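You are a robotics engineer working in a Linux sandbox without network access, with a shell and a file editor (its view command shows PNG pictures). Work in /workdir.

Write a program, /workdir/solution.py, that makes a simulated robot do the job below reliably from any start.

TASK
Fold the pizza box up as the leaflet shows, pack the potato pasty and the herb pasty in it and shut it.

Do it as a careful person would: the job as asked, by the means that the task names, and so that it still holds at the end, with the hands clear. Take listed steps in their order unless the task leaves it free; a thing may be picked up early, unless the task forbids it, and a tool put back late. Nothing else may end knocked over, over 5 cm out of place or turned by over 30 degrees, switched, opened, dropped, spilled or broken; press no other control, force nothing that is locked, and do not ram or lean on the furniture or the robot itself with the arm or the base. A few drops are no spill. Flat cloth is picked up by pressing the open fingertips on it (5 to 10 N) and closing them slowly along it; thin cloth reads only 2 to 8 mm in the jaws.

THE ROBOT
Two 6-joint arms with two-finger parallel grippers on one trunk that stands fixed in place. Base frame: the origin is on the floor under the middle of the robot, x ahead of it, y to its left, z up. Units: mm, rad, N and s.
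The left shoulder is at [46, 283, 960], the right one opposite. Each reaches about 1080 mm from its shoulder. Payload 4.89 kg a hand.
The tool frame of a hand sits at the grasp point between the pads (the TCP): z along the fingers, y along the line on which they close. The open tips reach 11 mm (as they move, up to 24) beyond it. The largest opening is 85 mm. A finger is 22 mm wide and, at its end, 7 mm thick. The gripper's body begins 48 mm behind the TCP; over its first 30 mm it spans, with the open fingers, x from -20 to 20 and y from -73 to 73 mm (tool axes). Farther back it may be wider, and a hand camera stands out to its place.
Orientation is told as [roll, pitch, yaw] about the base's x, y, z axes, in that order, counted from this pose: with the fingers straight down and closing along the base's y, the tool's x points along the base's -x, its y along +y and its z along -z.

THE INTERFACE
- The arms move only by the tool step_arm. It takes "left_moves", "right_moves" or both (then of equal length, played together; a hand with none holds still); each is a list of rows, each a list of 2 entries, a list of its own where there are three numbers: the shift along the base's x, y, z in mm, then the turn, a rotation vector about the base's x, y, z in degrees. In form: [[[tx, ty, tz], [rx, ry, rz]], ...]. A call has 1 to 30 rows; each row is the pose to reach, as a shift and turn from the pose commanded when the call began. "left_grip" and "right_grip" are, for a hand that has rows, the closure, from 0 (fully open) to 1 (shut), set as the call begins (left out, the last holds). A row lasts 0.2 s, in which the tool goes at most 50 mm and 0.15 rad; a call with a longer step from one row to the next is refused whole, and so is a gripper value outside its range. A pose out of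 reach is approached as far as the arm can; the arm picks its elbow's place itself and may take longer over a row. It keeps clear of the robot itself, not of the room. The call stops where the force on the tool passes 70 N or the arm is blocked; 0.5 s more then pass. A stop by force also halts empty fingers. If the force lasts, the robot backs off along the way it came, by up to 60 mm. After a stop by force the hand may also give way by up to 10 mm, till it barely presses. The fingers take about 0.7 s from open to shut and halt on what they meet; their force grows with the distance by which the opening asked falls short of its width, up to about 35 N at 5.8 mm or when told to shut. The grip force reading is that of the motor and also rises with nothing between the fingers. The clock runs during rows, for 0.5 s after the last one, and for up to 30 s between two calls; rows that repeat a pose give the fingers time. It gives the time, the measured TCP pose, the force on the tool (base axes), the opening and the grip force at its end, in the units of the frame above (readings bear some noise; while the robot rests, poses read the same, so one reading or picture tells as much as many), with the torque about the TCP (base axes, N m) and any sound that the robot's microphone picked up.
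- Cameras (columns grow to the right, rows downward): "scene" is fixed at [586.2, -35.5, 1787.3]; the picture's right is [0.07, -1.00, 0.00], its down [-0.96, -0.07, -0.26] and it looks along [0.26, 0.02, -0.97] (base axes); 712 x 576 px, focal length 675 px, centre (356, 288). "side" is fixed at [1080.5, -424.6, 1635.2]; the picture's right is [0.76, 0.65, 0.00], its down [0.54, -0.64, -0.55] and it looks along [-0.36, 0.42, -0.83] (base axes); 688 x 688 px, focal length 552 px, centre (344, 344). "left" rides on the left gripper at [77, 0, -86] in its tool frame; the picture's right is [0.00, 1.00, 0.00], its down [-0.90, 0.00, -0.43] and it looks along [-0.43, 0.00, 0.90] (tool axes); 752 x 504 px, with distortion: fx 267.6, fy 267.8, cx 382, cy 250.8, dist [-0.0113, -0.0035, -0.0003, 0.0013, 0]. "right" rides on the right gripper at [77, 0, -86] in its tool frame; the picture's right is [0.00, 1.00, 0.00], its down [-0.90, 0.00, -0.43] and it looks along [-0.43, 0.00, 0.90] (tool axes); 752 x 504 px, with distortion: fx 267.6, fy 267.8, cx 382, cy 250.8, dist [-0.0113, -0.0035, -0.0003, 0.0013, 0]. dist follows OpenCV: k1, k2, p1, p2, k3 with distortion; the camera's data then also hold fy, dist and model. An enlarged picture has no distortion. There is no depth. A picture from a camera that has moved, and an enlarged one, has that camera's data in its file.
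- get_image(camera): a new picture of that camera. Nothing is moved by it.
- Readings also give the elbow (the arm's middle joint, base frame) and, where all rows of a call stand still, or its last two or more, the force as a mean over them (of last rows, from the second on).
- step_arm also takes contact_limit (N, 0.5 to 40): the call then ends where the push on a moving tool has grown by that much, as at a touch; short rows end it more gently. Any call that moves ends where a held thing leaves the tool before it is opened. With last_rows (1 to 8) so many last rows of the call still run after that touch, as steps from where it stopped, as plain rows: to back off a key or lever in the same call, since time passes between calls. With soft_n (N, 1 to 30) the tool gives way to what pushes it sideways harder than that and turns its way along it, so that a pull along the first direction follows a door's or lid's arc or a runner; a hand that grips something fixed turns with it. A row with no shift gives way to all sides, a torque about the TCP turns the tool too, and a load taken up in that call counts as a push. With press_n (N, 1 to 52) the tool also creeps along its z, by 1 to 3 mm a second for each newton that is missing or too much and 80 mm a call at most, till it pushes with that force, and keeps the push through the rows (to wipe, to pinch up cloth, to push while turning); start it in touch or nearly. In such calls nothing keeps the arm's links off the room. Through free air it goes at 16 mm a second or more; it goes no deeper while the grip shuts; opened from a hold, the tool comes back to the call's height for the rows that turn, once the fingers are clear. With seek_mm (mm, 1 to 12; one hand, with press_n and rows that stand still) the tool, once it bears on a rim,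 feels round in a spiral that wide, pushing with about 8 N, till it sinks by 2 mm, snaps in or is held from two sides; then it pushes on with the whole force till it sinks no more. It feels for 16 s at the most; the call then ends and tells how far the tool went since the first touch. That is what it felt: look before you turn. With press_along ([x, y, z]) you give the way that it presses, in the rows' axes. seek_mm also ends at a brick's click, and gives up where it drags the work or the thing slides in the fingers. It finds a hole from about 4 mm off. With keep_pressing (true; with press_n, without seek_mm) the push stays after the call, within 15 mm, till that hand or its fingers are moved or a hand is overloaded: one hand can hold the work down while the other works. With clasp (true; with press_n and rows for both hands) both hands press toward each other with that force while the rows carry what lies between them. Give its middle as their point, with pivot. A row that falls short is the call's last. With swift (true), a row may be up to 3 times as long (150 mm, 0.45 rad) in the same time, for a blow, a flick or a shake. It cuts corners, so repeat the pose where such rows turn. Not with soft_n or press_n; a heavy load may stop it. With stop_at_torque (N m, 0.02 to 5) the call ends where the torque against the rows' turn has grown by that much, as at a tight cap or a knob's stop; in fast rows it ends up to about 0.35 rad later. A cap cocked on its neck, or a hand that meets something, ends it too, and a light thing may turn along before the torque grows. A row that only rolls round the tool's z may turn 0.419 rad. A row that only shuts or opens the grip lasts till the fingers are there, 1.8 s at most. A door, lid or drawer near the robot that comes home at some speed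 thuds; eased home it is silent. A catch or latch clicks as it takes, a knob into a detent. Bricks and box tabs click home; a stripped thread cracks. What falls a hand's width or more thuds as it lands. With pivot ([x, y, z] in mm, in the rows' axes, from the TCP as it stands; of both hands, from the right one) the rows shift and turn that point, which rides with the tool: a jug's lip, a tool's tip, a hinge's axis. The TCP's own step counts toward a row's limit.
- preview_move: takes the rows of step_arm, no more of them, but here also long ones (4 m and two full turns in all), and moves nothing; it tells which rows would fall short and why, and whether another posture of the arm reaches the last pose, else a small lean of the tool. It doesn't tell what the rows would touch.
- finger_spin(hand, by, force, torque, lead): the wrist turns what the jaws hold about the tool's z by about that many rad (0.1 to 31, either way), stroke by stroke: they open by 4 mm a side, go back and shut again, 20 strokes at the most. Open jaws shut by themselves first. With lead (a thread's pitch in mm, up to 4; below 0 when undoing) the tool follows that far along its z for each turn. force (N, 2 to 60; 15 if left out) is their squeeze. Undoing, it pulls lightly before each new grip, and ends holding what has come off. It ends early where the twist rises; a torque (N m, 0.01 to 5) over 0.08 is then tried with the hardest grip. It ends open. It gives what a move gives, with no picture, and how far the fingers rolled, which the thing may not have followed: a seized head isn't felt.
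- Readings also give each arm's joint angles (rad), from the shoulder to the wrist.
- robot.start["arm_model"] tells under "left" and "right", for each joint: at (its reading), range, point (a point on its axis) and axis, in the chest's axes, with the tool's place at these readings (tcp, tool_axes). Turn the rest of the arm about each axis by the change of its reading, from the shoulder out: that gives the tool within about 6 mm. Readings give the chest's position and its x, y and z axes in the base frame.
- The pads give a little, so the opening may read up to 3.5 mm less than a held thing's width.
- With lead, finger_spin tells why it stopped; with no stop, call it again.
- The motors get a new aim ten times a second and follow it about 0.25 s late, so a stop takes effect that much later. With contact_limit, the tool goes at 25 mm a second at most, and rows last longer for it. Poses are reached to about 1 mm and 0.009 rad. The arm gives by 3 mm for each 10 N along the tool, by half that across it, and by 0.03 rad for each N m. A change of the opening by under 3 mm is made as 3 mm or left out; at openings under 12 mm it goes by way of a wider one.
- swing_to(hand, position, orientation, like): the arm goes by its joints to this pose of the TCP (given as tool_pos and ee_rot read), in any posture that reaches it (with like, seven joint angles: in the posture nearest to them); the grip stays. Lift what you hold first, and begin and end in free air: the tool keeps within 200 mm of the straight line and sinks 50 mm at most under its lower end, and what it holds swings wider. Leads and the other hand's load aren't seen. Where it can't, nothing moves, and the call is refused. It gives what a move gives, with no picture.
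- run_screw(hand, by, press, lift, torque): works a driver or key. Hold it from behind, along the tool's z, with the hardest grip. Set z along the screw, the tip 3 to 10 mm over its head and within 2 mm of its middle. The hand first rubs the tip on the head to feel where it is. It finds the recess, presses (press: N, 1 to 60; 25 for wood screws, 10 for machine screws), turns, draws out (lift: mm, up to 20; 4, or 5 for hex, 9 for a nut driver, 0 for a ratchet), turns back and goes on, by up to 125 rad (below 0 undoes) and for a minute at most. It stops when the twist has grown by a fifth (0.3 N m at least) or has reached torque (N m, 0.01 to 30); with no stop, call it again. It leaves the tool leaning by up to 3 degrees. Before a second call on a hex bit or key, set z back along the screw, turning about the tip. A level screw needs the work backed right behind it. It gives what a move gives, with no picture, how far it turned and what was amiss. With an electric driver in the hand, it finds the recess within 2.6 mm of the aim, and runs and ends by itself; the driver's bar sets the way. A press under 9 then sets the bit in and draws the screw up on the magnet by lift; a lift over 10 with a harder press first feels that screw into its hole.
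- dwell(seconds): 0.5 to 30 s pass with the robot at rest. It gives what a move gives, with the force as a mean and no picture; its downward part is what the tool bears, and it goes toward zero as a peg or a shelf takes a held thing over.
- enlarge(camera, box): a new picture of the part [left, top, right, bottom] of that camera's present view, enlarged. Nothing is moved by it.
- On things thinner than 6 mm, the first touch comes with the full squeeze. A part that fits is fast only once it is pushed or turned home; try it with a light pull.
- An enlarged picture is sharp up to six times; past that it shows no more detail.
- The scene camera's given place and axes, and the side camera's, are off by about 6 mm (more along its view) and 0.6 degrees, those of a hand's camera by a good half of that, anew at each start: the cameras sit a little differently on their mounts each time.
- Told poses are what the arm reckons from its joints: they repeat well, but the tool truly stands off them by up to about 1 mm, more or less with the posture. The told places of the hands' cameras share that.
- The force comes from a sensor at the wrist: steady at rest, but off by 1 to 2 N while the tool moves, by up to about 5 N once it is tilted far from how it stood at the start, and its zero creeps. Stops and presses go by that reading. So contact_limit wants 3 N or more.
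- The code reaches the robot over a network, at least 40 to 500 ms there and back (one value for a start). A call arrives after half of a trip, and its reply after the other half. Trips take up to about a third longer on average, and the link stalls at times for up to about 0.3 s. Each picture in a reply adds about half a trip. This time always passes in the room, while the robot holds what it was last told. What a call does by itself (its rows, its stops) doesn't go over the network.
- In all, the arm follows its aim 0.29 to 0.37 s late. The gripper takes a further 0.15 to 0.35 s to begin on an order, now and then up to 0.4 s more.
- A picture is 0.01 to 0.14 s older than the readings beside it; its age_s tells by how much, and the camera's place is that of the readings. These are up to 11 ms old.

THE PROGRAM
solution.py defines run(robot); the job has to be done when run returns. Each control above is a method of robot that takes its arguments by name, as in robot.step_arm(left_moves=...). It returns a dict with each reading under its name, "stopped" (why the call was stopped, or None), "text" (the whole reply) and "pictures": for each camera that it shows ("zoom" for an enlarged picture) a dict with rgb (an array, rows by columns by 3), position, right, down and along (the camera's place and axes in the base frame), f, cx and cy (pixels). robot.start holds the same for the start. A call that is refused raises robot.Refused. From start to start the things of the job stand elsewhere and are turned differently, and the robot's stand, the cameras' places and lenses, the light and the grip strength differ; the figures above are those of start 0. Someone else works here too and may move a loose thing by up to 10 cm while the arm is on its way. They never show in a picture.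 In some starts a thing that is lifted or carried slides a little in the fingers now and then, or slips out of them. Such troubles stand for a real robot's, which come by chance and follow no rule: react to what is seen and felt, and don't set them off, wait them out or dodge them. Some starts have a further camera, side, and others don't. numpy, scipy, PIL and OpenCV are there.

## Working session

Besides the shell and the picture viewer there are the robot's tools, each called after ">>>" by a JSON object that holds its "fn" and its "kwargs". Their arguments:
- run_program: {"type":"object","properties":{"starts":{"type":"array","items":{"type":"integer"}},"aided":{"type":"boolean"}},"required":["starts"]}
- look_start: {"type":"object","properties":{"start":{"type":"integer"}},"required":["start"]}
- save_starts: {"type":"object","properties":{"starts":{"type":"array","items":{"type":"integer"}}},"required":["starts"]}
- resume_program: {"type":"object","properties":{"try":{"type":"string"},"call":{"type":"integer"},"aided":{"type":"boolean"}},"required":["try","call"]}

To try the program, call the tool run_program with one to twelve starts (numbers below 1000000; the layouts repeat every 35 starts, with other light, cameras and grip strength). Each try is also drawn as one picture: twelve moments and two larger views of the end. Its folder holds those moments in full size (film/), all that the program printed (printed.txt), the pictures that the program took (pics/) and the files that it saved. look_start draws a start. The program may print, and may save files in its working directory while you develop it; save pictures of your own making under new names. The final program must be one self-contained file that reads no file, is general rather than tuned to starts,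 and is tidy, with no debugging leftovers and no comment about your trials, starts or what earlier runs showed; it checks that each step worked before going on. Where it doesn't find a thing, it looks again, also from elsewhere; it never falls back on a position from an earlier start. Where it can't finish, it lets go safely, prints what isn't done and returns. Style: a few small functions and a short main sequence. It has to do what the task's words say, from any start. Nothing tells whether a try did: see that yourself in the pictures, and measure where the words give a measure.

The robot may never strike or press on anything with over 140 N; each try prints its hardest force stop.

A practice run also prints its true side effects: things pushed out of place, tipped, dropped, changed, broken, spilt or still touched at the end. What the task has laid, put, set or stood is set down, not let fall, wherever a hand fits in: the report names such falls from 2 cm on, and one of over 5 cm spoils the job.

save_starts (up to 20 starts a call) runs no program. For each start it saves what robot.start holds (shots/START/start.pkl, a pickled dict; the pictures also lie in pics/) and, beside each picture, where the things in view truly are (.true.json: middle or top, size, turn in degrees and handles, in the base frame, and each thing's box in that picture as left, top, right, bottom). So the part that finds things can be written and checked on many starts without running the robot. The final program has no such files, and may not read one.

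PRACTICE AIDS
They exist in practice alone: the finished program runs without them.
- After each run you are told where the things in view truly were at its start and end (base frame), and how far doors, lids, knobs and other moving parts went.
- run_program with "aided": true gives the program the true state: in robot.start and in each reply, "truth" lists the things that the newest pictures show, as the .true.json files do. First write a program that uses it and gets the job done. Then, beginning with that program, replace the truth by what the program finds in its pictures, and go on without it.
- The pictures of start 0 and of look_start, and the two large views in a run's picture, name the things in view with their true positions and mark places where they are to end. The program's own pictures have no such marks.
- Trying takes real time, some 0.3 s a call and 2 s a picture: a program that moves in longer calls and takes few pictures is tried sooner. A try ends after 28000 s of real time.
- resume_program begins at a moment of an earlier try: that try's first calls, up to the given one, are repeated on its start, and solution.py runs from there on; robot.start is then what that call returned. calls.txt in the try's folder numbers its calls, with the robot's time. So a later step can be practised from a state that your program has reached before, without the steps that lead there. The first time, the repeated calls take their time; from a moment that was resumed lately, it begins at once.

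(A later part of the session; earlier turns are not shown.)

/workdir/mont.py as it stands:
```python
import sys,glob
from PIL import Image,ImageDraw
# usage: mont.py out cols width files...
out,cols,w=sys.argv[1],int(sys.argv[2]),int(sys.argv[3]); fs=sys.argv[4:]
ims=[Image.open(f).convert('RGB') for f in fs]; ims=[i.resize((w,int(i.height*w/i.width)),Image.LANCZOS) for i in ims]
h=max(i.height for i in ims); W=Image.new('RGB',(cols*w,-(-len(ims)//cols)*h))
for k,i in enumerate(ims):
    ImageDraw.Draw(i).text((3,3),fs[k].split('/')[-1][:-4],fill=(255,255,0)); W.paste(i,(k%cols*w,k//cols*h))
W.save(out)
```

>>> {"fn": "run_program", "kwargs": {"starts": [35,37,5,6,11,13,14,19,47,38]}}

```text
start 35: the program ran to its end; ended at 550 s after 271 calls; force stops 0; side effects: none; picture: runs/040_start35/film.png
truly, at the start (base frame, mm): pizza box middle [786.0, 38.0, 741.0], turned 4.0 degrees; potato pasty middle [869.0, -239.0, 763.0], turned -105.0 degrees; pizza box inside top [786.0, 40.0, 743.0], turned 4.0 degrees; herb pasty middle [963.0, -274.0, 763.0], turned -114.0 degrees; pizza box left lid wing middle [673.0, 251.0, 741.0], turned to 0.0 degrees (shut 90.0, open 0.0); pizza box left back ear middle [672.0, 140.0, 741.0], turned to 0.0 degrees (shut 90.0, open 0.0); pizza box lid middle [769.0, 255.0, 741.0], turned to 0.0 degrees (shut 90.0, open 0.0); pizza box left side middle [680.0, 30.0, 741.0], turned to 0.0 degrees (shut 90.0, open 0.0); pizza box back wall middle [778.0, 149.0, 741.0], turned to -0.0 degrees (shut 90.0, open 0.0); pizza box lid flap middle [762.0, 356.0, 741.0], turned to 0.0 degrees (shut 90.0, open 0.0); pizza box right lid wing middle [865.0, 265.0, 741.0], turned to 0.0 degrees (shut 90.0, open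 0.0); pizza box left front ear middle [689.0, -82.0, 741.0], turned to -0.0 degrees (shut 90.0, open 0.0); pizza box right back ear middle [883.0, 157.0, 741.0], turned to 0.0 degrees (shut 90.0, open 0.0); pizza box inner wall middle [799.0, -128.0, 741.0], turned to 0.0 degrees (shut 90.0, open 0.0); pizza box front wall middle [795.0, -73.0, 741.0], turned to -0.0 degrees (shut 90.0, open 0.0); pizza box right side middle [892.0, 46.0, 741.0], turned to 0.0 degrees (shut 90.0, open 0.0)
truly, at the end (base frame, mm): pizza box middle [683.0, 87.0, 741.0], turned -3.0 degrees; potato pasty middle [692.0, 142.0, 754.0], turned 175.0 degrees; pizza box inside top [683.0, 88.0, 743.0], turned -3.0 degrees; herb pasty middle [686.0, 74.0, 754.0], turned 176.0 degrees; pizza box left back ear middle [633.0, 171.0, 766.0], turned to 93.0 degrees (shut 90.0, open 0.0); pizza box back wall middle [688.0, 173.0, 766.0], turned to 90.5 degrees (shut 90.0, open 0.0); pizza box left lid wing middle [605.0, 93.0, 771.0], turned to 87.8 degrees (shut 90.0, open 0.0)
truly, parts that move: pizza box left lid wing turns from 90 (shut) to 0 (open) degrees: 0 at the start, 0 to 98.8 on the way, 87.8 at the end; pizza box left back ear turns from 90 (shut) to 0 (open) degrees: 0 at the start, -1.9 to 160.9 on the way, 93 at the end; pizza box lid turns from 90 (shut) to 0 (open) degrees: 0 at the start, -1 to 89.8 on the way, 89.8 at the end; pizza box left side turns from 90 (shut) to 0 (open) degrees: 0 at the start, 0 to 135.3 on the way, 89.5 at the end; pizza box back wall turns from 90 (shut) to 0 (open) degrees: -0 at the start, -0.2 to 90.5 on the way, 90.5 at the end; pizza box lid flap turns from 90 (shut) to 0 (open) degrees: 0 at the start, 0 to 166.5 on the way, 97.4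 at the end; pizza box right lid wing turns from 90 (shut) to 0 (open) degrees: 0 at the start, 0 to 101.3 on the way, 88 at the end; pizza box left front ear turns from 90 (shut) to 0 (open) degrees: -0 at the start, -1.9 to 159.3 on the way, 89.6 at the end
The box is folded, packed and shut.

start 37: the program ran to its end; ended at 582 s after 288 calls; force stops 0; side effects: none; picture: runs/040_start37/film.png
truly, at the start (base frame, mm): pizza box middle [802.0, 175.0, 741.0], turned 20.0 degrees; potato pasty middle [861.0, -200.0, 763.0], turned 56.0 degrees; pizza box inside top [802.0, 177.0, 743.0], turned 20.0 degrees; herb pasty middle [782.0, -138.0, 763.0], turned 47.0 degrees; pizza box left back ear middle [665.0, 244.0, 741.0], turned to 0.0 degrees (shut 90.0, open 0.0); cooling board middle [821.0, -169.0, 746.0], turned 51.0 degrees; pizza box left lid wing middle [638.0, 350.0, 741.0], turned to 0.0 degrees (shut 90.0, open 0.0); pizza box left side middle [702.0, 139.0, 741.0], turned to 0.0 degrees (shut 90.0, open 0.0); pizza box left front ear middle [741.0, 33.0, 741.0], turned to -0.0 degrees (shut 90.0, open 0.0); pizza box back wall middle [765.0, 280.0, 741.0], turned to -0.0 degrees (shut 90.0, open 0.0); pizza box lid middle [729.0, 380.0, 741.0], turned to 0.0 degrees (shut 90.0, open 0.0); pizza box inner wall middle [859.0, 18.0, 741.0], turned to 0.0 degrees (shut 90.0, open 0.0); pizza box lid flap middle [695.0, 475.0, 741.0], turned to 0.0 degrees (shut 90.0, open 0.0); pizza box wall top middle [849.0, 44.0, 741.0], turned to -0.0 degrees (shut 90.0, open 0.0); pizza box front wall middle [840.0, 70.0, 741.0], turned to -0.0 degrees (shut 90.0, open 0.0)
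truly, at the end (base frame, mm): pizza box middle [732.0, 92.0, 741.0], turned -2.0 degrees; potato pasty middle [736.0, 79.0, 754.0], turned -3.0 degrees; pizza box inside top [732.0, 93.0, 743.0], turned -2.0 degrees; herb pasty middle [738.0, 146.0, 754.0], turned -5.0 degrees; pizza box left back ear middle [680.0, 176.0, 766.0], turned to 91.5 degrees (shut 90.0, open 0.0); pizza box back wall middle [735.0, 178.0, 766.0], turned to 90.5 degrees (shut 90.0, open 0.0)
truly, parts that move: pizza box left back ear turns from 90 (shut) to 0 (open) degrees: 0 at the start, -2.9 to 159.7 on the way, 91.5 at the end; pizza box left lid wing turns from 90 (shut) to 0 (open) degrees: 0 at the start, 0 to 98.9 on the way, 87.8 at the end; pizza box left side turns from 90 (shut) to 0 (open) degrees: 0 at the start, 0 to 135.9 on the way, 89.6 at the end; pizza box left front ear turns from 90 (shut) to 0 (open) degrees: -0 at the start, -2.9 to 159.1 on the way, 89.6 at the end; pizza box back wall turns from 90 (shut) to 0 (open) degrees: -0 at the start, -0.3 to 90.5 on the way, 90.5 at the end; pizza box lid turns from 90 (shut) to 0 (open) degrees: 0 at the start, -1 to 89.6 on the way, 89.6 at the end; pizza box inner wall turns from 90 (shut) to 0 (open) degrees: 0 at the start, 0 to 109.9 on the way, 85.9 at the end; pizza box lid flap turns from 90 (shut) to 0 (open) degrees: 0 at the start, 0 to 168 on the way, 98.2 at the end
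The box is folded, packed and shut.

start 5: the program ran to its end; ended at 634 s after 310 calls; force stops 0; side effects: pasty broken; picture: runs/040_start5/film.png
truly, at the start (base frame, mm): pizza box middle [777.0, 70.0, 741.0], turned -17.0 degrees; potato pasty middle [935.0, -233.0, 763.0], turned 87.0 degrees; pizza box inside top [778.0, 71.0, 743.0], turned -17.0 degrees; herb pasty middle [836.0, -220.0, 763.0], turned 78.0 degrees; pizza box left side middle [676.0, 101.0, 741.0], turned to 0.0 degrees (shut 90.0, open 0.0); pizza box left back ear middle [709.0, 207.0, 741.0], turned to 0.0 degrees (shut 90.0, open 0.0); pizza box left front ear middle [643.0, -6.0, 741.0], turned to -0.0 degrees (shut 90.0, open 0.0); pizza box left lid wing middle [752.0, 309.0, 741.0], turned to 0.0 degrees (shut 90.0, open 0.0); pizza box back wall middle [811.0, 176.0, 741.0], turned to -0.0 degrees (shut 90.0, open 0.0); pizza box front wall middle [744.0, -37.0, 741.0], turned to -0.0 degrees (shut 90.0, open 0.0); pizza box lid middle [842.0, 277.0, 741.0], turned to 0.0 degrees (shut 90.0, open 0.0); pizza box wall top middle [736.0, -63.0, 741.0], turned to -0.0 degrees (shut 90.0, open 0.0); pizza box inner wall middle [728.0, -89.0, 741.0], turned to 0.0 degrees (shut 90.0, open 0.0); cooling board middle [886.0, -226.0, 746.0], turned 82.0 degrees
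truly, at the end (base frame, mm): pizza box middle [623.0, 100.0, 741.0], turned -1.0 degrees; potato pasty middle [807.0, -164.0, 763.0], turned 45.0 degrees; pizza box inside top [623.0, 102.0, 743.0], turned -1.0 degrees; herb pasty middle [632.0, 151.0, 754.0], turned 0.0 degrees; pizza box lid flap middle [627.0, 354.0, 868.0], turned to 98.3 degrees (shut 90.0, open 0.0); pizza box left lid wing middle [539.0, 294.0, 825.0], turned to 55.5 degrees (shut 90.0, open 0.0); pizza box lid middle [626.0, 298.0, 810.0], turned to -0.5 degrees (shut 90.0, open 0.0); pizza box right lid wing middle [714.0, 291.0, 826.0], turned to 56.8 degrees (shut 90.0, open 0.0); pizza box left back ear middle [570.0, 184.0, 766.0], turned to 91.4 degrees (shut 90.0, open 0.0); pizza box back wall middle [625.0, 208.0, 755.0], turned to 32.1 degrees (shut 90.0, open 0.0); pizza box right back ear middle [679.0, 181.0, 766.0], turned to 92.9 degrees (shut 90.0, open 0.0); pizza box left side middle [541.0, 101.0, 766.0], turned to 89.7 degrees (shut 90.0, open 0.0); pizza box wall top middle [622.0, 17.0, 790.0], turned to 93.3 degrees (shut 90.0, open 0.0)
truly, parts that move: pizza box left side turns from 90 (shut) to 0 (open) degrees: 0 at the start, 0 to 136.8 on the way, 89.7 at the end; pizza box left back ear turns from 90 (shut) to 0 (open) degrees: 0 at the start, -4.7 to 158.1 on the way, 91.4 at the end; pizza box left front ear turns from 90 (shut) to 0 (open) degrees: -0 at the start, -4.8 to 158.5 on the way, 89.6 at the end; pizza box left lid wing turns from 90 (shut) to 0 (open) degrees: 0 at the start, 0 to 97.3 on the way, 55.5 at the end; pizza box back wall turns from 90 (shut) to 0 (open) degrees: -0 at the start, -0.2 to 90.6 on the way, 32.1 at the end; pizza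 box front wall turns from 90 (shut) to 0 (open) degrees: -0 at the start, -0 to 92.9 on the way, 89.4 at the end; pizza box lid turns from 90 (shut) to 0 (open) degrees: 0 at the start, -1 to 6.7 on the way, -0.5 at the end; pizza box wall top turns from 90 (shut) to 0 (open) degrees: -0 at the start, -0 to 95.1 on the way, 93.3 at the end
Stopped, as a pasty could not be packed. Not done: pack, shut lid, push onto table, park

start 6: the program ran to its end; ended at 602 s after 277 calls; force stops 0; side effects: none; picture: runs/040_start6/film.png
truly, at the start (base frame, mm): pizza box middle [803.0, 95.0, 741.0], turned 27.0 degrees; potato pasty middle [945.0, -269.0, 763.0], turned 72.0 degrees; pizza box inside top [803.0, 97.0, 743.0], turned 27.0 degrees; herb pasty middle [852.0, -230.0, 763.0], turned 63.0 degrees; pizza box left lid wing middle [619.0, 249.0, 741.0], turned to 0.0 degrees (shut 90.0, open 0.0); pizza box left back ear middle [659.0, 147.0, 741.0], turned to 0.0 degrees (shut 90.0, open 0.0); pizza box lid middle [706.0, 290.0, 741.0], turned to -0.0 degrees (shut 90.0, open 0.0); pizza box lid flap middle [660.0, 380.0, 741.0], turned to 0.0 degrees (shut 90.0, open 0.0); pizza box back wall middle [753.0, 195.0, 741.0], turned to -0.0 degrees (shut 90.0, open 0.0); pizza box left side middle [708.0, 48.0, 741.0], turned to 0.0 degrees (shut 90.0, open 0.0); pizza box right lid wing middle [790.0, 336.0, 741.0], turned to 0.0 degrees (shut 90.0, open 0.0); cooling board middle [898.0, -249.0, 746.0], turned 67.0 degrees; pizza box right back ear middle [848.0, 242.0, 741.0], turned to 0.0 degrees (shut 90.0, open 0.0)
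truly, at the end (base frame, mm): pizza box middle [734.0, 85.0, 741.0], turned -6.0 degrees; potato pasty middle [742.0, 69.0, 754.0], turned -9.0 degrees; pizza box inside top [735.0, 87.0, 743.0], turned -6.0 degrees; herb pasty middle [746.0, 141.0, 754.0], turned -5.0 degrees; pizza box left back ear middle [689.0, 172.0, 766.0], turned to 91.8 degrees (shut 90.0, open 0.0); pizza box back wall middle [743.0, 171.0, 766.0], turned to 90.5 degrees (shut 90.0, open 0.0)
truly, parts that move: pizza box left lid wing turns from 90 (shut) to 0 (open) degrees: 0 at the start, 0 to 102.4 on the way, 87.8 at the end; pizza box left back ear turns from 90 (shut) to 0 (open) degrees: 0 at the start, -2.7 to 160.7 on the way, 91.8 at the end; pizza box lid turns from 90 (shut) to 0 (open) degrees: -0 at the start, -1 to 89.9 on the way, 89.9 at the end; pizza box lid flap turns from 90 (shut) to 0 (open) degrees: 0 at the start, 0 to 168.2 on the way, 98.4 at the end; pizza box back wall turns from 90 (shut) to 0 (open) degrees: -0 at the start, -0.4 to 90.5 on the way, 90.5 at the end; pizza box left side turns from 90 (shut) to 0 (open) degrees: 0 at the start, 0 to 135.8 on the way, 89.6 at the end; pizza box right lid wing turns from 90 (shut) to 0 (open) degrees: 0 at the start, 0 to 98.6 on the way, 87.9 at the end; pizza box right back ear turns from 90 (shut) to 0 (open) degrees: 0 at the start, -5.3 to 157.2 on the way, 90.7 at the end
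The box is folded, packed and shut.

start 11: the program ran to its end; ended at 606 s after 275 calls; force stops 0; side effects: none; picture: runs/040_start11/film.png
truly, at the start (base frame, mm): pizza box middle [830.0, 186.0, 741.0], turned 0.0 degrees; potato pasty middle [854.0, -156.0, 763.0], turned -169.0 degrees; pizza box inside top [830.0, 188.0, 743.0], turned 0.0 degrees; herb pasty middle [865.0, -256.0, 763.0], turned -178.0 degrees; cooling board middle [859.0, -206.0, 746.0], turned -174.0 degrees; pizza box left back ear middle [724.0, 297.0, 741.0], turned to 0.0 degrees (shut 90.0, open 0.0); pizza box left side middle [724.0, 186.0, 741.0], turned to 0.0 degrees (shut 90.0, open 0.0); pizza box left lid wing middle [733.0, 407.0, 741.0], turned to 0.0 degrees (shut 90.0, open 0.0); pizza box left front ear middle [724.0, 74.0, 741.0], turned to -0.0 degrees (shut 90.0, open 0.0); pizza box back wall middle [830.0, 298.0, 741.0], turned to -0.0 degrees (shut 90.0, open 0.0); pizza box inner wall middle [831.0, 20.0, 741.0], turned to 0.0 degrees (shut 90.0, open 0.0)
truly, at the end (base frame, mm): pizza box middle [687.0, 90.0, 741.0], turned -3.0 degrees; potato pasty middle [695.0, 77.0, 754.0], turned 177.0 degrees; pizza box inside top [687.0, 92.0, 743.0], turned -3.0 degrees; herb pasty middle [696.0, 144.0, 754.0], turned 177.0 degrees; pizza box left back ear middle [638.0, 175.0, 766.0], turned to 92.7 degrees (shut 90.0, open 0.0); pizza box back wall middle [692.0, 177.0, 766.0], turned to 90.6 degrees (shut 90.0, open 0.0); pizza box left lid wing middle [609.0, 97.0, 771.0], turned to 87.8 degrees (shut 90.0, open 0.0); pizza box left side middle [605.0, 95.0, 766.0], turned to 89.6 degrees (shut 90.0, open 0.0)
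truly, parts that move: pizza box left back ear turns from 90 (shut) to 0 (open) degrees: 0 at the start, -3.2 to 161.4 on the way, 92.7 at the end; pizza box left side turns from 90 (shut) to 0 (open) degrees: 0 at the start, 0 to 136 on the way, 89.6 at the end; pizza box left lid wing turns from 90 (shut) to 0 (open) degrees: 0 at the start, 0 to 98.7 on the way, 87.8 at the end; pizza box left front ear turns from 90 (shut) to 0 (open) degrees: -0 at the start, -3.2 to 155.9 on the way, 89.6 at the end; pizza box back wall turns from 90 (shut) to 0 (open) degrees: -0 at the start, -0.4 to 90.6 on the way, 90.6 at the end; pizza box inner wall turns from 90 (shut) to 0 (open) degrees: 0 at the start, 0 to 108.9 on the way, 85.8 at the end; pizza box lid turns from 90 (shut) to 0 (open) degrees: 0 at the start, -1 to 89.9 on the way, 89.9 at the end; pizza box lid flap turns from 90 (shut) to 0 (open) degrees: 0 at the start, 0 to 169.6 on the way, 99.5 at the end
The box is folded, packed and shut.

start 13: the program ran to its end; ended at 654 s after 280 calls; force stops 0; side effects: none; picture: runs/040_start13/film.png
truly, at the start (base frame, mm): pizza box middle [750.0, 110.0, 741.0], turned 39.0 degrees; potato pasty middle [811.0, -197.0, 763.0], turned 162.0 degrees; pizza box inside top [749.0, 111.0, 743.0], turned 39.0 degrees; herb pasty middle [772.0, -289.0, 763.0], turned 153.0 degrees; pizza box left lid wing middle [537.0, 221.0, 741.0], turned to 0.0 degrees (shut 90.0, open 0.0); pizza box left back ear middle [598.0, 130.0, 741.0], turned to 0.0 degrees (shut 90.0, open 0.0); pizza box lid middle [614.0, 279.0, 741.0], turned to -0.0 degrees (shut 90.0, open 0.0); pizza box back wall middle [680.0, 196.0, 741.0], turned to -0.0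 degrees (shut 90.0, open 0.0); pizza box lid flap middle [550.0, 358.0, 741.0], turned to 0.0 degrees (shut 90.0, open 0.0); pizza box left side middle [667.0, 43.0, 741.0], turned to 0.0 degrees (shut 90.0, open 0.0); pizza box right lid wing middle [686.0, 342.0, 741.0], turned to 0.0 degrees (shut 90.0, open 0.0); pizza box right back ear middle [763.0, 263.0, 741.0], turned to 0.0 degrees (shut 90.0, open 0.0); cooling board middle [791.0, -243.0, 746.0], turned 157.0 degrees; pizza box right side middle [833.0, 176.0, 741.0], turned to -0.0 degrees (shut 90.0, open 0.0); pizza box left front ear middle [738.0, -44.0, 741.0], turned to -0.0 degrees (shut 90.0, open 0.0); pizza box front wall middle [820.0, 23.0, 741.0], turned to -0.0 degrees (shut 90.0, open 0.0)
truly, at the end (base frame, mm): pizza box middle [685.0, 87.0, 741.0], turned -4.0 degrees; pizza box inside top [685.0, 89.0, 743.0], turned -4.0 degrees; pizza box left back ear middle [636.0, 173.0, 766.0], turned to 91.0 degrees (shut 90.0, open 0.0); cooling board middle [791.0, -243.0, 746.0], turned 157.0 degrees; pizza box back wall middle [690.0, 173.0, 766.0], turned to 90.5 degrees (shut 90.0, open 0.0); pizza box left lid wing middle [607.0, 93.0, 771.0], turned to 87.9 degrees (shut 90.0, open 0.0)
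truly, parts that move: pizza box left lid wing turns from 90 (shut) to 0 (open) degrees: 0 at the start, 0 to 100.2 on the way, 87.9 at the end; pizza box left back ear turns from 90 (shut) to 0 (open) degrees: 0 at the start, -2.3 to 158.6 on the way, 91 at the end; pizza box lid turns from 90 (shut) to 0 (open) degrees: -0 at the start, -1 to 90 on the way, 90 at the end; pizza box back wall turns from 90 (shut) to 0 (open) degrees: -0 at the start, -0.4 to 90.5 on the way, 90.5 at the end; pizza box lid flap turns from 90 (shut) to 0 (open) degrees: 0 at the start, 0 to 168.4 on the way, 98.7 at the end; pizza box left side turns from 90 (shut) to 0 (open) degrees: 0 at the start, 0 to 135.6 on the way, 90.1 at the end; pizza box right lid wing turns from 90 (shut) to 0 (open) degrees: 0 at the start, 0 to 103.5 on the way, 87.8 at the end; pizza box right back ear turns from 90 (shut) to 0 (open) degrees: 0 at the start, -4.4 to 158.3 on the way, 91.7 at the end
The box is folded, packed and shut.

start 14: the program ran to its end; ended at 675 s after 280 calls; force stops 0; side effects: none; picture: runs/040_start14/film.png
truly, at the start (base frame, mm): pizza box middle [804.0, 46.0, 741.0], turned 5.0 degrees; potato pasty middle [848.0, -280.0, 763.0], turned -75.0 degrees; pizza box inside top [804.0, 48.0, 743.0], turned 5.0 degrees; herb pasty middle [947.0, -262.0, 763.0], turned -84.0 degrees; pizza box left lid wing middle [688.0, 257.0, 741.0], turned to 0.0 degrees (shut 90.0, open 0.0); pizza box left back ear middle [688.0, 147.0, 741.0], turned to 0.0 degrees (shut 90.0, open 0.0); pizza box lid middle [784.0, 262.0, 741.0], turned to 0.0 degrees (shut 90.0, open 0.0); pizza box back wall middle [794.0, 157.0, 741.0], turned to -0.0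 degrees (shut 90.0, open 0.0); pizza box lid flap middle [775.0, 363.0, 741.0], turned to 0.0 degrees (shut 90.0, open 0.0); pizza box left side middle [698.0, 36.0, 741.0], turned to 0.0 degrees (shut 90.0, open 0.0); pizza box right lid wing middle [880.0, 274.0, 741.0], turned to 0.0 degrees (shut 90.0, open 0.0); pizza box right back ear middle [899.0, 166.0, 741.0], turned to 0.0 degrees (shut 90.0, open 0.0); pizza box right side middle [910.0, 56.0, 741.0], turned to 0.0 degrees (shut 90.0, open 0.0); pizza box left front ear middle [708.0, -76.0, 741.0], turned to -0.0 degrees (shut 90.0, open 0.0); pizza box front wall middle [814.0, -65.0, 741.0], turned to -0.0 degrees (shut 90.0, open 0.0); pizza box wall top middle [816.0, -93.0, 741.0], turned to -0.0 degrees (shut 90.0, open 0.0)
truly, at the end (base frame, mm): pizza box middle [685.0, 84.0, 741.0], turned -4.0 degrees; potato pasty middle [693.0, 139.0, 754.0], turned 2.0 degrees; pizza box inside top [685.0, 86.0, 743.0], turned -4.0 degrees; herb pasty middle [688.0, 68.0, 754.0], turned -6.0 degrees; pizza box left back ear middle [636.0, 170.0, 766.0], turned to 91.9 degrees (shut 90.0, open 0.0); pizza box back wall middle [690.0, 170.0, 766.0], turned to 90.5 degrees (shut 90.0, open 0.0)
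truly, parts that move: pizza box left lid wing turns from 90 (shut) to 0 (open) degrees: 0 at the start, 0 to 99.7 on the way, 87.8 at the end; pizza box left back ear turns from 90 (shut) to 0 (open) degrees: 0 at the start, -3 to 161.8 on the way, 91.9 at the end; pizza box lid turns from 90 (shut) to 0 (open) degrees: 0 at the start, -1 to 89.8 on the way, 89.8 at the end; pizza box back wall turns from 90 (shut) to 0 (open) degrees: -0 at the start, -0 to 90.6 on the way, 90.5 at the end; pizza box lid flap turns from 90 (shut) to 0 (open) degrees: 0 at the start, 0 to 168.4 on the way, 98.9 at the end; pizza box left side turns from 90 (shut) to 0 (open) degrees: 0 at the start, 0 to 135.9 on the way, 89.5 at the end; pizza box right lid wing turns from 90 (shut) to 0 (open) degrees: 0 at the start, 0 to 104.3 on the way, 88 at the end; pizza box right back ear turns from 90 (shut) to 0 (open) degrees: 0 at the start, -5.6 to 156.5 on the way, 91.5 at the end
The box is folded, packed and shut.

start 19: the program ran to its end; ended at 574 s after 269 calls; force stops 0; side effects: none; picture: runs/040_start19/film.png
truly, at the start (base frame, mm): pizza box middle [742.0, 262.0, 741.0], turned 1.0 degrees; potato pasty middle [868.0, -164.0, 763.0], turned 52.0 degrees; pizza box inside top [742.0, 264.0, 743.0], turned 1.0 degrees; herb pasty middle [795.0, -96.0, 763.0], turned 43.0 degrees; pizza box left back ear middle [635.0, 371.0, 741.0], turned to 0.0 degrees (shut 90.0, open 0.0); pizza box left side middle [636.0, 261.0, 741.0], turned to 0.0 degrees (shut 90.0, open 0.0); pizza box left lid wing middle [644.0, 481.0, 741.0], turned to 0.0 degrees (shut 90.0, open 0.0); pizza box back wall middle [741.0, 373.0, 741.0], turned to -0.0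 degrees (shut 90.0, open 0.0); pizza box left front ear middle [638.0, 148.0, 741.0], turned to -0.0 degrees (shut 90.0, open 0.0); pizza box lid middle [740.0, 479.0, 741.0], turned to 0.0 degrees (shut 90.0, open 0.0); pizza box front wall middle [744.0, 151.0, 741.0], turned to -0.0 degrees (shut 90.0, open 0.0); pizza box lid flap middle [738.0, 581.0, 741.0], turned to 0.0 degrees (shut 90.0, open 0.0); pizza box right back ear middle [847.0, 374.0, 741.0], turned to 0.0 degrees (shut 90.0, open 0.0); pizza box wall top middle [744.0, 123.0, 741.0], turned to -0.0 degrees (shut 90.0, open 0.0); pizza box right lid wing middle [836.0, 484.0, 741.0], turned to 0.0 degrees (shut 90.0, open 0.0)
truly, at the end (base frame, mm): pizza box middle [684.0, 90.0, 741.0], turned -5.0 degrees; potato pasty middle [693.0, 73.0, 754.0], turned -9.0 degrees; pizza box inside top [684.0, 92.0, 743.0], turned -5.0 degrees; herb pasty middle [696.0, 146.0, 754.0], turned -1.0 degrees; pizza box left back ear middle [637.0, 177.0, 766.0], turned to 91.4 degrees (shut 90.0, open 0.0); pizza box back wall middle [691.0, 176.0, 766.0], turned to 90.5 degrees (shut 90.0, open 0.0); pizza box left lid wing middle [607.0, 98.0, 771.0], turned to 87.8 degrees (shut 90.0, open 0.0); pizza box left side middle [603.0, 97.0, 766.0], turned to 89.5 degrees (shut 90.0, open 0.0)
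truly, parts that move: pizza box left back ear turns from 90 (shut) to 0 (open) degrees: 0 at the start, -3.8 to 159.3 on the way, 91.4 at the end; pizza box left side turns from 90 (shut) to 0 (open) degrees: 0 at the start, 0 to 136.3 on the way, 89.5 at the end; pizza box left lid wing turns from 90 (shut) to 0 (open) degrees: 0 at the start, 0 to 99.9 on the way, 87.8 at the end; pizza box back wall turns from 90 (shut) to 0 (open) degrees: -0 at the start, -0.2 to 90.6 on the way, 90.5 at the end; pizza box left front ear turns from 90 (shut) to 0 (open) degrees: -0 at the start, -3.8 to 156.4 on the way, 89.6 at the end; pizza box lid turns from 90 (shut) to 0 (open) degrees: 0 at the start, -0.9 to 89.6 on the way, 89.6 at the end; pizza box front wall turns from 90 (shut) to 0 (open) degrees: -0 at the start, -0 to 90.6 on the way, 89.4 at the end; pizza box lid flap turns from 90 (shut) to 0 (open) degrees: 0 at the start, 0 to 169.8 on the way, 99.3 at the end
The box is folded, packed and shut.

start 47: the program ran to its end; ended at 583 s after 288 calls; force stops 0; side effects: none; picture: runs/040_start47/film.png
truly, at the start (base frame, mm): pizza box middle [852.0, 187.0, 741.0], turned 17.0 degrees; potato pasty middle [892.0, -249.0, 763.0], turned 99.0 degrees; pizza box inside top [852.0, 189.0, 743.0], turned 17.0 degrees; herb pasty middle [792.0, -256.0, 763.0], turned 90.0 degrees; pizza box left back ear middle [718.0, 262.0, 741.0], turned to 0.0 degrees (shut 90.0, open 0.0); pizza box left side middle [751.0, 156.0, 741.0], turned to 0.0 degrees (shut 90.0, open 0.0); pizza box left lid wing middle [695.0, 370.0, 741.0], turned to 0.0 degrees (shut 90.0, open 0.0); pizza box back wall middle [819.0, 294.0, 741.0], turned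 to -0.0 degrees (shut 90.0, open 0.0); pizza box lid middle [788.0, 395.0, 741.0], turned to 0.0 degrees (shut 90.0, open 0.0); pizza box left front ear middle [784.0, 49.0, 741.0], turned to -0.0 degrees (shut 90.0, open 0.0); pizza box front wall middle [885.0, 81.0, 741.0], turned to -0.0 degrees (shut 90.0, open 0.0); pizza box right back ear middle [921.0, 324.0, 741.0], turned to 0.0 degrees (shut 90.0, open 0.0); pizza box right side middle [954.0, 219.0, 741.0], turned to 0.0 degrees (shut 90.0, open 0.0); pizza box lid flap middle [758.0, 492.0, 741.0], turned to 0.0 degrees (shut 90.0, open 0.0); pizza box wall top middle [893.0, 54.0, 741.0], turned to -0.0 degrees (shut 90.0, open 0.0); pizza box right lid wing middle [879.0, 426.0, 741.0], turned to 0.0 degrees (shut 90.0, open 0.0)
truly, at the end (base frame, mm): pizza box middle [783.0, 89.0, 741.0], turned -1.0 degrees; potato pasty middle [790.0, 76.0, 754.0], turned 178.0 degrees; pizza box inside top [783.0, 91.0, 743.0], turned -1.0 degrees; herb pasty middle [789.0, 143.0, 754.0], turned 2.0 degrees; pizza box left back ear middle [731.0, 172.0, 766.0], turned to 92.9 degrees (shut 90.0, open 0.0); cooling board middle [842.0, -252.0, 746.0], turned 94.0 degrees
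truly, parts that move: pizza box left back ear turns from 90 (shut) to 0 (open) degrees: 0 at the start, -2.9 to 161.9 on the way, 92.9 at the end; pizza box left side turns from 90 (shut) to 0 (open) degrees: 0 at the start, 0 to 135.9 on the way, 89.5 at the end; pizza box left lid wing turns from 90 (shut) to 0 (open) degrees: 0 at the start, 0 to 97.5 on the way, 87.8 at the end; pizza box back wall turns from 90 (shut) to 0 (open) degrees: -0 at the start, -0.3 to 90.5 on the way, 90.5 at the end; pizza box lid turns from 90 (shut) to 0 (open) degrees: 0 at the start, -1 to 89.3 on the way, 89.3 at the end; pizza box left front ear turns from 90 (shut) to 0 (open) degrees: -0 at the start, -2.9 to 157.9 on the way, 89.6 at the end; pizza box front wall turns from 90 (shut) to 0 (open) degrees: -0 at the start, -0 to 90.6 on the way, 89.4 at the end; pizza box right back ear turns from 90 (shut) to 0 (open) degrees: 0 at the start, -6.4 to 157.1 on the way, 90.2 at the end
The box is folded, packed and shut.

start 38: the program ran to its end; ended at 604 s after 293 calls; force stops 0; side effects: pasty broken; picture: runs/040_start38/film.png
truly, at the start (base frame, mm): pizza box middle [753.0, 183.0, 741.0], turned -14.0 degrees; potato pasty middle [913.0, -200.0, 763.0], turned 110.0 degrees; pizza box inside top [753.0, 185.0, 743.0], turned -14.0 degrees; herb pasty middle [816.0, -227.0, 763.0], turned 101.0 degrees; cooling board middle [865.0, -213.0, 746.0], turned 105.0 degrees; pizza box left back ear middle [676.0, 315.0, 741.0], turned to 0.0 degrees (shut 90.0, open 0.0); pizza box back wall middle [779.0, 291.0, 741.0], turned to -0.0 degrees (shut 90.0, open 0.0); pizza box left side middle [649.0, 208.0, 741.0], turned to -0.0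 degrees (shut 90.0, open 0.0); pizza box left lid wing middle [711.0, 420.0, 741.0], turned to 0.0 degrees (shut 90.0, open 0.0); pizza box lid middle [804.0, 394.0, 741.0], turned to 0.0 degrees (shut 90.0, open 0.0); pizza box right back ear middle [882.0, 266.0, 741.0], turned to 0.0 degrees (shut 90.0, open 0.0); pizza box left front ear middle [623.0, 99.0, 741.0], turned to -0.0 degrees (shut 90.0, open 0.0); pizza box right side middle [856.0, 158.0, 741.0], turned to 0.0 degrees (shut 90.0, open 0.0); pizza box right lid wing middle [898.0, 375.0, 741.0], turned to 0.0 degrees (shut 90.0, open 0.0); pizza box front wall middle [727.0, 75.0, 741.0], turned to -0.0 degrees (shut 90.0, open 0.0); pizza box lid flap middle [827.0, 493.0, 741.0], turned to 0.0 degrees (shut 90.0, open 0.0)
truly, at the end (base frame, mm): pizza box middle [732.0, 87.0, 741.0], turned -8.0 degrees; potato pasty middle [738.0, 71.0, 754.0], turned 170.0 degrees; pizza box inside top [732.0, 89.0, 743.0], turned -8.0 degrees; herb pasty middle [742.0, 143.0, 754.0], turned 175.0 degrees; pizza box left back ear middle [690.0, 176.0, 766.0], turned to 92.2 degrees (shut 90.0, open 0.0); pizza box back wall middle [744.0, 173.0, 766.0], turned to 90.5 degrees (shut 90.0, open 0.0)
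truly, parts that move: pizza box left back ear turns from 90 (shut) to 0 (open) degrees: 0 at the start, -3.2 to 159.7 on the way, 92.2 at the end; pizza box back wall turns from 90 (shut) to 0 (open) degrees: -0 at the start, -0.1 to 90.6 on the way, 90.5 at the end; pizza box left side turns from 90 (shut) to 0 (open) degrees: -0 at the start, -0 to 136.1 on the way, 89.6 at the end; pizza box left lid wing turns from 90 (shut) to 0 (open) degrees: 0 at the start, 0 to 103.8 on the way, 87.8 at the end; pizza box lid turns from 90 (shut) to 0 (open) degrees: 0 at the start, -1 to 89.4 on the way, 89.4 at the end; pizza box right back ear turns from 90 (shut) to 0 (open) degrees: 0 at the start, -2.9 to 157.6 on the way, 91.1 at the end; pizza box left front ear turns from 90 (shut) to 0 (open) degrees: -0 at the start, -3.2 to 155.9 on the way, 89.6 at the end; pizza box right side turns from 90 (shut) to 0 (open) degrees: 0 at the start, 0 to 135.9 on the way, 90.3 at the end
The box is folded, packed and shut.
```

```bash
cd /workdir; cp solution.py dev/final_040.py; ls runs/040_start5 runs/040_start5/pics; wc -l runs/040_start5/calls.txt; tail -100 runs/040_start5/calls.txt | cut -c1-260
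```

```text
runs/040_start5:
calls.txt
film
film.png
pics
printed.txt
solution.py

runs/040_start5/pics:
000_left.json
000_left.png
000_right.json
000_right.png
000_scene.json
000_scene.png
000_side.json
000_side.png
002_scene.json
002_scene.png
004_left.json
004_left.png
007_left.json
007_left.png
009_left.json
009_left.png
018_left.json
018_left.png
027_left.json
027_left.png
192_left.json
192_left.png
241_scene.json
241_scene.png
244_right.json
244_right.png
247_right.json
247_right.png
277_right.json
277_right.png
283_right.json
283_right.png
289_scene.json
289_scene.png
292_right.json
292_right.png
295_right.json
295_right.png
298_right.json
298_right.png
314_right.json
314_right.png
316_scene.json
316_scene.png
319_right.json
319_right.png
321_scene.json
321_scene.png
324_right.json
324_right.png
326_scene.json
326_scene.png
329_right.json
329_right.png
331_scene.json
331_scene.png
334_right.json
334_right.png
336_scene.json
336_scene.png
339_right.json
339_right.png
341_scene.json
341_scene.png
344_right.json
344_right.png
346_scene.json
346_scene.png
349_right.json
349_right.png
310 runs/040_start5/calls.txt
211 482.8 s step_arm
212 484.6 s step_arm
213 486.2 s step_arm
214 488.1 s step_arm
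215 489.5 s step_arm
216 491.6 s step_arm
217 492.6 s step_arm
218 494.0 s step_arm
219 495.9 s step_arm
220 497.6 s step_arm
221 499.6 s step_arm
222 500.7 s step_arm
223 502.1 s step_arm
224 503.8 s step_arm
225 505.4 s step_arm
226 507.3 s step_arm
227 508.8 s step_arm
228 510.6 s step_arm
229 512.2 s step_arm
230 513.9 s step_arm
231 515.6 s step_arm
232 517.4 s step_arm
233 518.9 s step_arm
234 523.1 s step_arm
235 523.2 s get_image
236 525.8 s step_arm
237 528.0 s step_arm
238 529.5 s step_arm
239 530.7 s step_arm
240 532.0 s step_arm
241 532.1 s get_image
242 534.4 s step_arm
243 535.4 s step_arm
244 538.3 s step_arm
245 539.7 s step_arm
246 542.9 s step_arm
247 543.0 s get_image
248 543.8 s preview_move
249 546.0 s step_arm
250 546.2 s get_image
251 547.0 s preview_move
252 551.1 s step_arm
253 551.3 s get_image
254 551.9 s preview_move
255 553.0 s step_arm
256 553.1 s get_image
257 555.0 s step_arm
258 558.0 s step_arm
259 559.0 s step_arm
260 560.9 s step_arm
261 562.7 s step_arm
262 564.2 s step_arm
263 566.1 s step_arm
264 567.7 s step_arm
265 569.4 s step_arm
266 571.0 s step_arm
267 573.8 s step_arm
268 575.3 s step_arm
269 576.5 s step_arm
270 579.2 s step_arm
271 579.4 s get_image
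272 583.1 s step_arm
273 583.3 s get_image
274 583.9 s preview_move
275 585.9 s step_arm
276 586.1 s get_image
277 588.6 s step_arm
278 588.8 s get_image
279 589.5 s preview_move
280 592.2 s step_arm
281 592.4 s get_image
282 595.0 s step_arm
283 595.2 s get_image
284 596.0 s preview_move
285 597.9 s step_arm
286 598.0 s get_image
287 601.2 s step_arm
288 601.4 s get_image
289 602.1 s preview_move
290 604.9 s step_arm
291 605.1 s get_image
292 608.4 s step_arm
293 608.6 s get_image
294 609.4 s preview_move
295 612.2 s step_arm
296 612.3 s get_image
297 615.7 s step_arm
298 615.9 s get_image
299 616.6 s preview_move
300 618.4 s step_arm
301 618.6 s get_image
302 621.1 s step_arm
303 621.2 s get_image
304 622.0 s preview_move
305 624.7 s step_arm
306 624.9 s get_image
307 627.3 s step_arm
308 629.7 s step_arm
309 631.2 s step_arm
310 634.4 s step_arm
```

View /workdir/runs/040_start5/film.png

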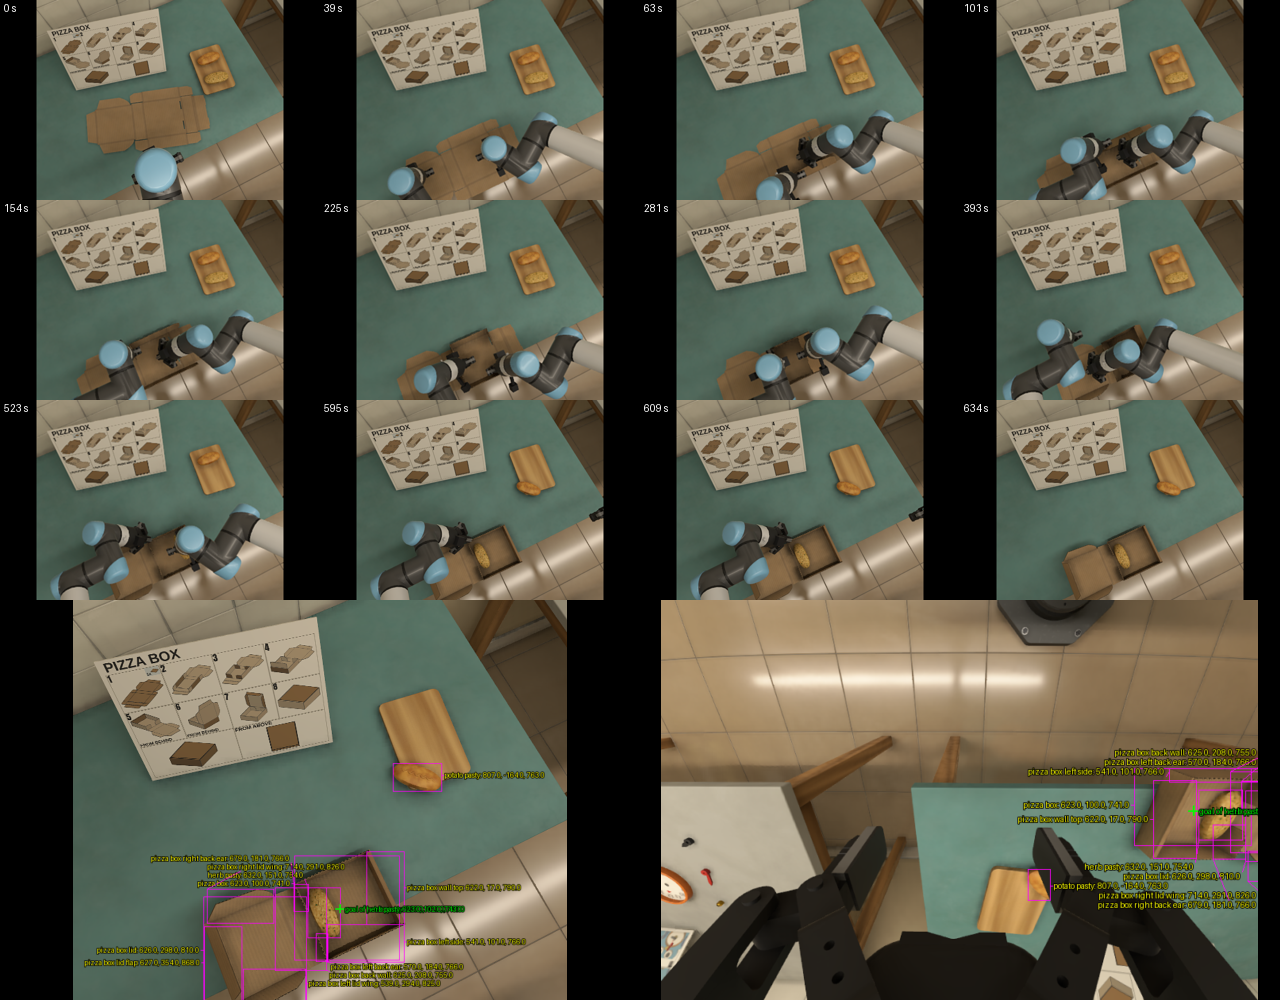

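```bash
cd /workdir && python3 mont.py /tmp/m.png 3 500 runs/040_start5/pics/{292,295,298,314,319,324}_right.png; ls runs/040_start38/pics | grep png | tr '\n' ' '; sed -n 195,293p runs/040_start38/calls.txt | awk '{printf "%s:%s:%s ", $1,$2,substr($4,1,4)}'; echo; sed -n 195,236p runs/040_start5/calls.txt | awk '{printf "%s:%s:%s ", $1,$2,substr($4,1,4)}'
```

```text
000_left.png 000_right.png 000_scene.png 000_side.png 002_scene.png 004_left.png 007_left.png 009_left.png 019_left.png 028_left.png 178_left.png 226_scene.png 229_right.png 232_right.png 270_right.png 277_right.png 283_scene.png 286_right.png 289_right.png 299_right.png 306_right.png 195:422.8:step 196:423.8:step 197:425.8:step 198:427.6:step 199:429.0:step 200:431.7:step 201:433.1:step 202:435.1:step 203:436.1:step 204:437.7:step 205:439.6:step 206:440.6:step 207:442.0:step 208:443.8:step 209:445.2:step 210:447.0:step 211:448.6:step 212:450.4:step 213:452.0:step 214:453.8:step 215:455.1:step 216:457.3:step 217:458.3:step 218:459.9:step 219:461.9:step 220:463.6:step 221:465.2:step 222:466.8:step 223:468.3:step 224:470.1:step 225:471.5:step 226:474.0:step 227:475.6:step 228:479.8:step 229:479.9:get_ 230:482.4:step 231:484.6:step 232:486.0:step 233:487.1:step 234:489.0:step 235:489.2:get_ 236:491.4:step 237:492.4:step 238:495.2:step 239:496.6:step 240:499.7:step 241:499.8:get_ 242:500.4:prev 243:502.6:step 244:502.7:get_ 245:503.3:prev 246:505.2:step 247:505.3:get_ 248:507.0:step 249:510.1:step 250:511.1:step 251:512.9:step 252:514.5:step 253:515.9:step 254:518.5:step 255:520.1:step 256:524.1:step 257:524.2:get_ 258:526.3:step 259:528.4:step 260:529.8:step 261:531.0:step 262:532.8:step 263:533.0:get_ 264:536.0:step 265:538.0:step 266:540.1:step 267:542.1:step 268:544.3:step 269:546.5:step 270:550.6:step 271:551.6:step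 272:554.0:step 273:556.2:step 274:559.0:step 275:560.6:step 276:563.4:step 277:564.6:step 278:566.5:step 279:568.1:step 280:569.4:step 281:572.6:step 282:574.4:step 283:580.5:step 284:581.7:step 285:583.8:step 286:585.2:step 287:588.5:step 288:589.9:step 289:591.3:step 290:592.8:step 291:599.2:step 292:600.4:step 293:604.2:step 
195:459.7:step 196:462.9:step 197:464.4:step 198:466.3:step 199:468.3:step 200:470.0:step 201:470.1:get_ 202:470.7:prev 203:472.8:step 204:472.9:get_ 205:473.7:prev 206:475.0:step 207:475.1:get_ 208:476.8:step 209:479.9:step 210:480.9:step 211:482.8:step 212:484.6:step 213:486.2:step 214:488.1:step 215:489.5:step 216:491.6:step 217:492.6:step 218:494.0:step 219:495.9:step 220:497.6:step 221:499.6:step 222:500.7:step 223:502.1:step 224:503.8:step 225:505.4:step 226:507.3:step 227:508.8:step 228:510.6:step 229:512.2:step 230:513.9:step 231:515.6:step 232:517.4:step 233:518.9:step 234:523.1:step 235:523.2:get_ 236:525.8:step 
```

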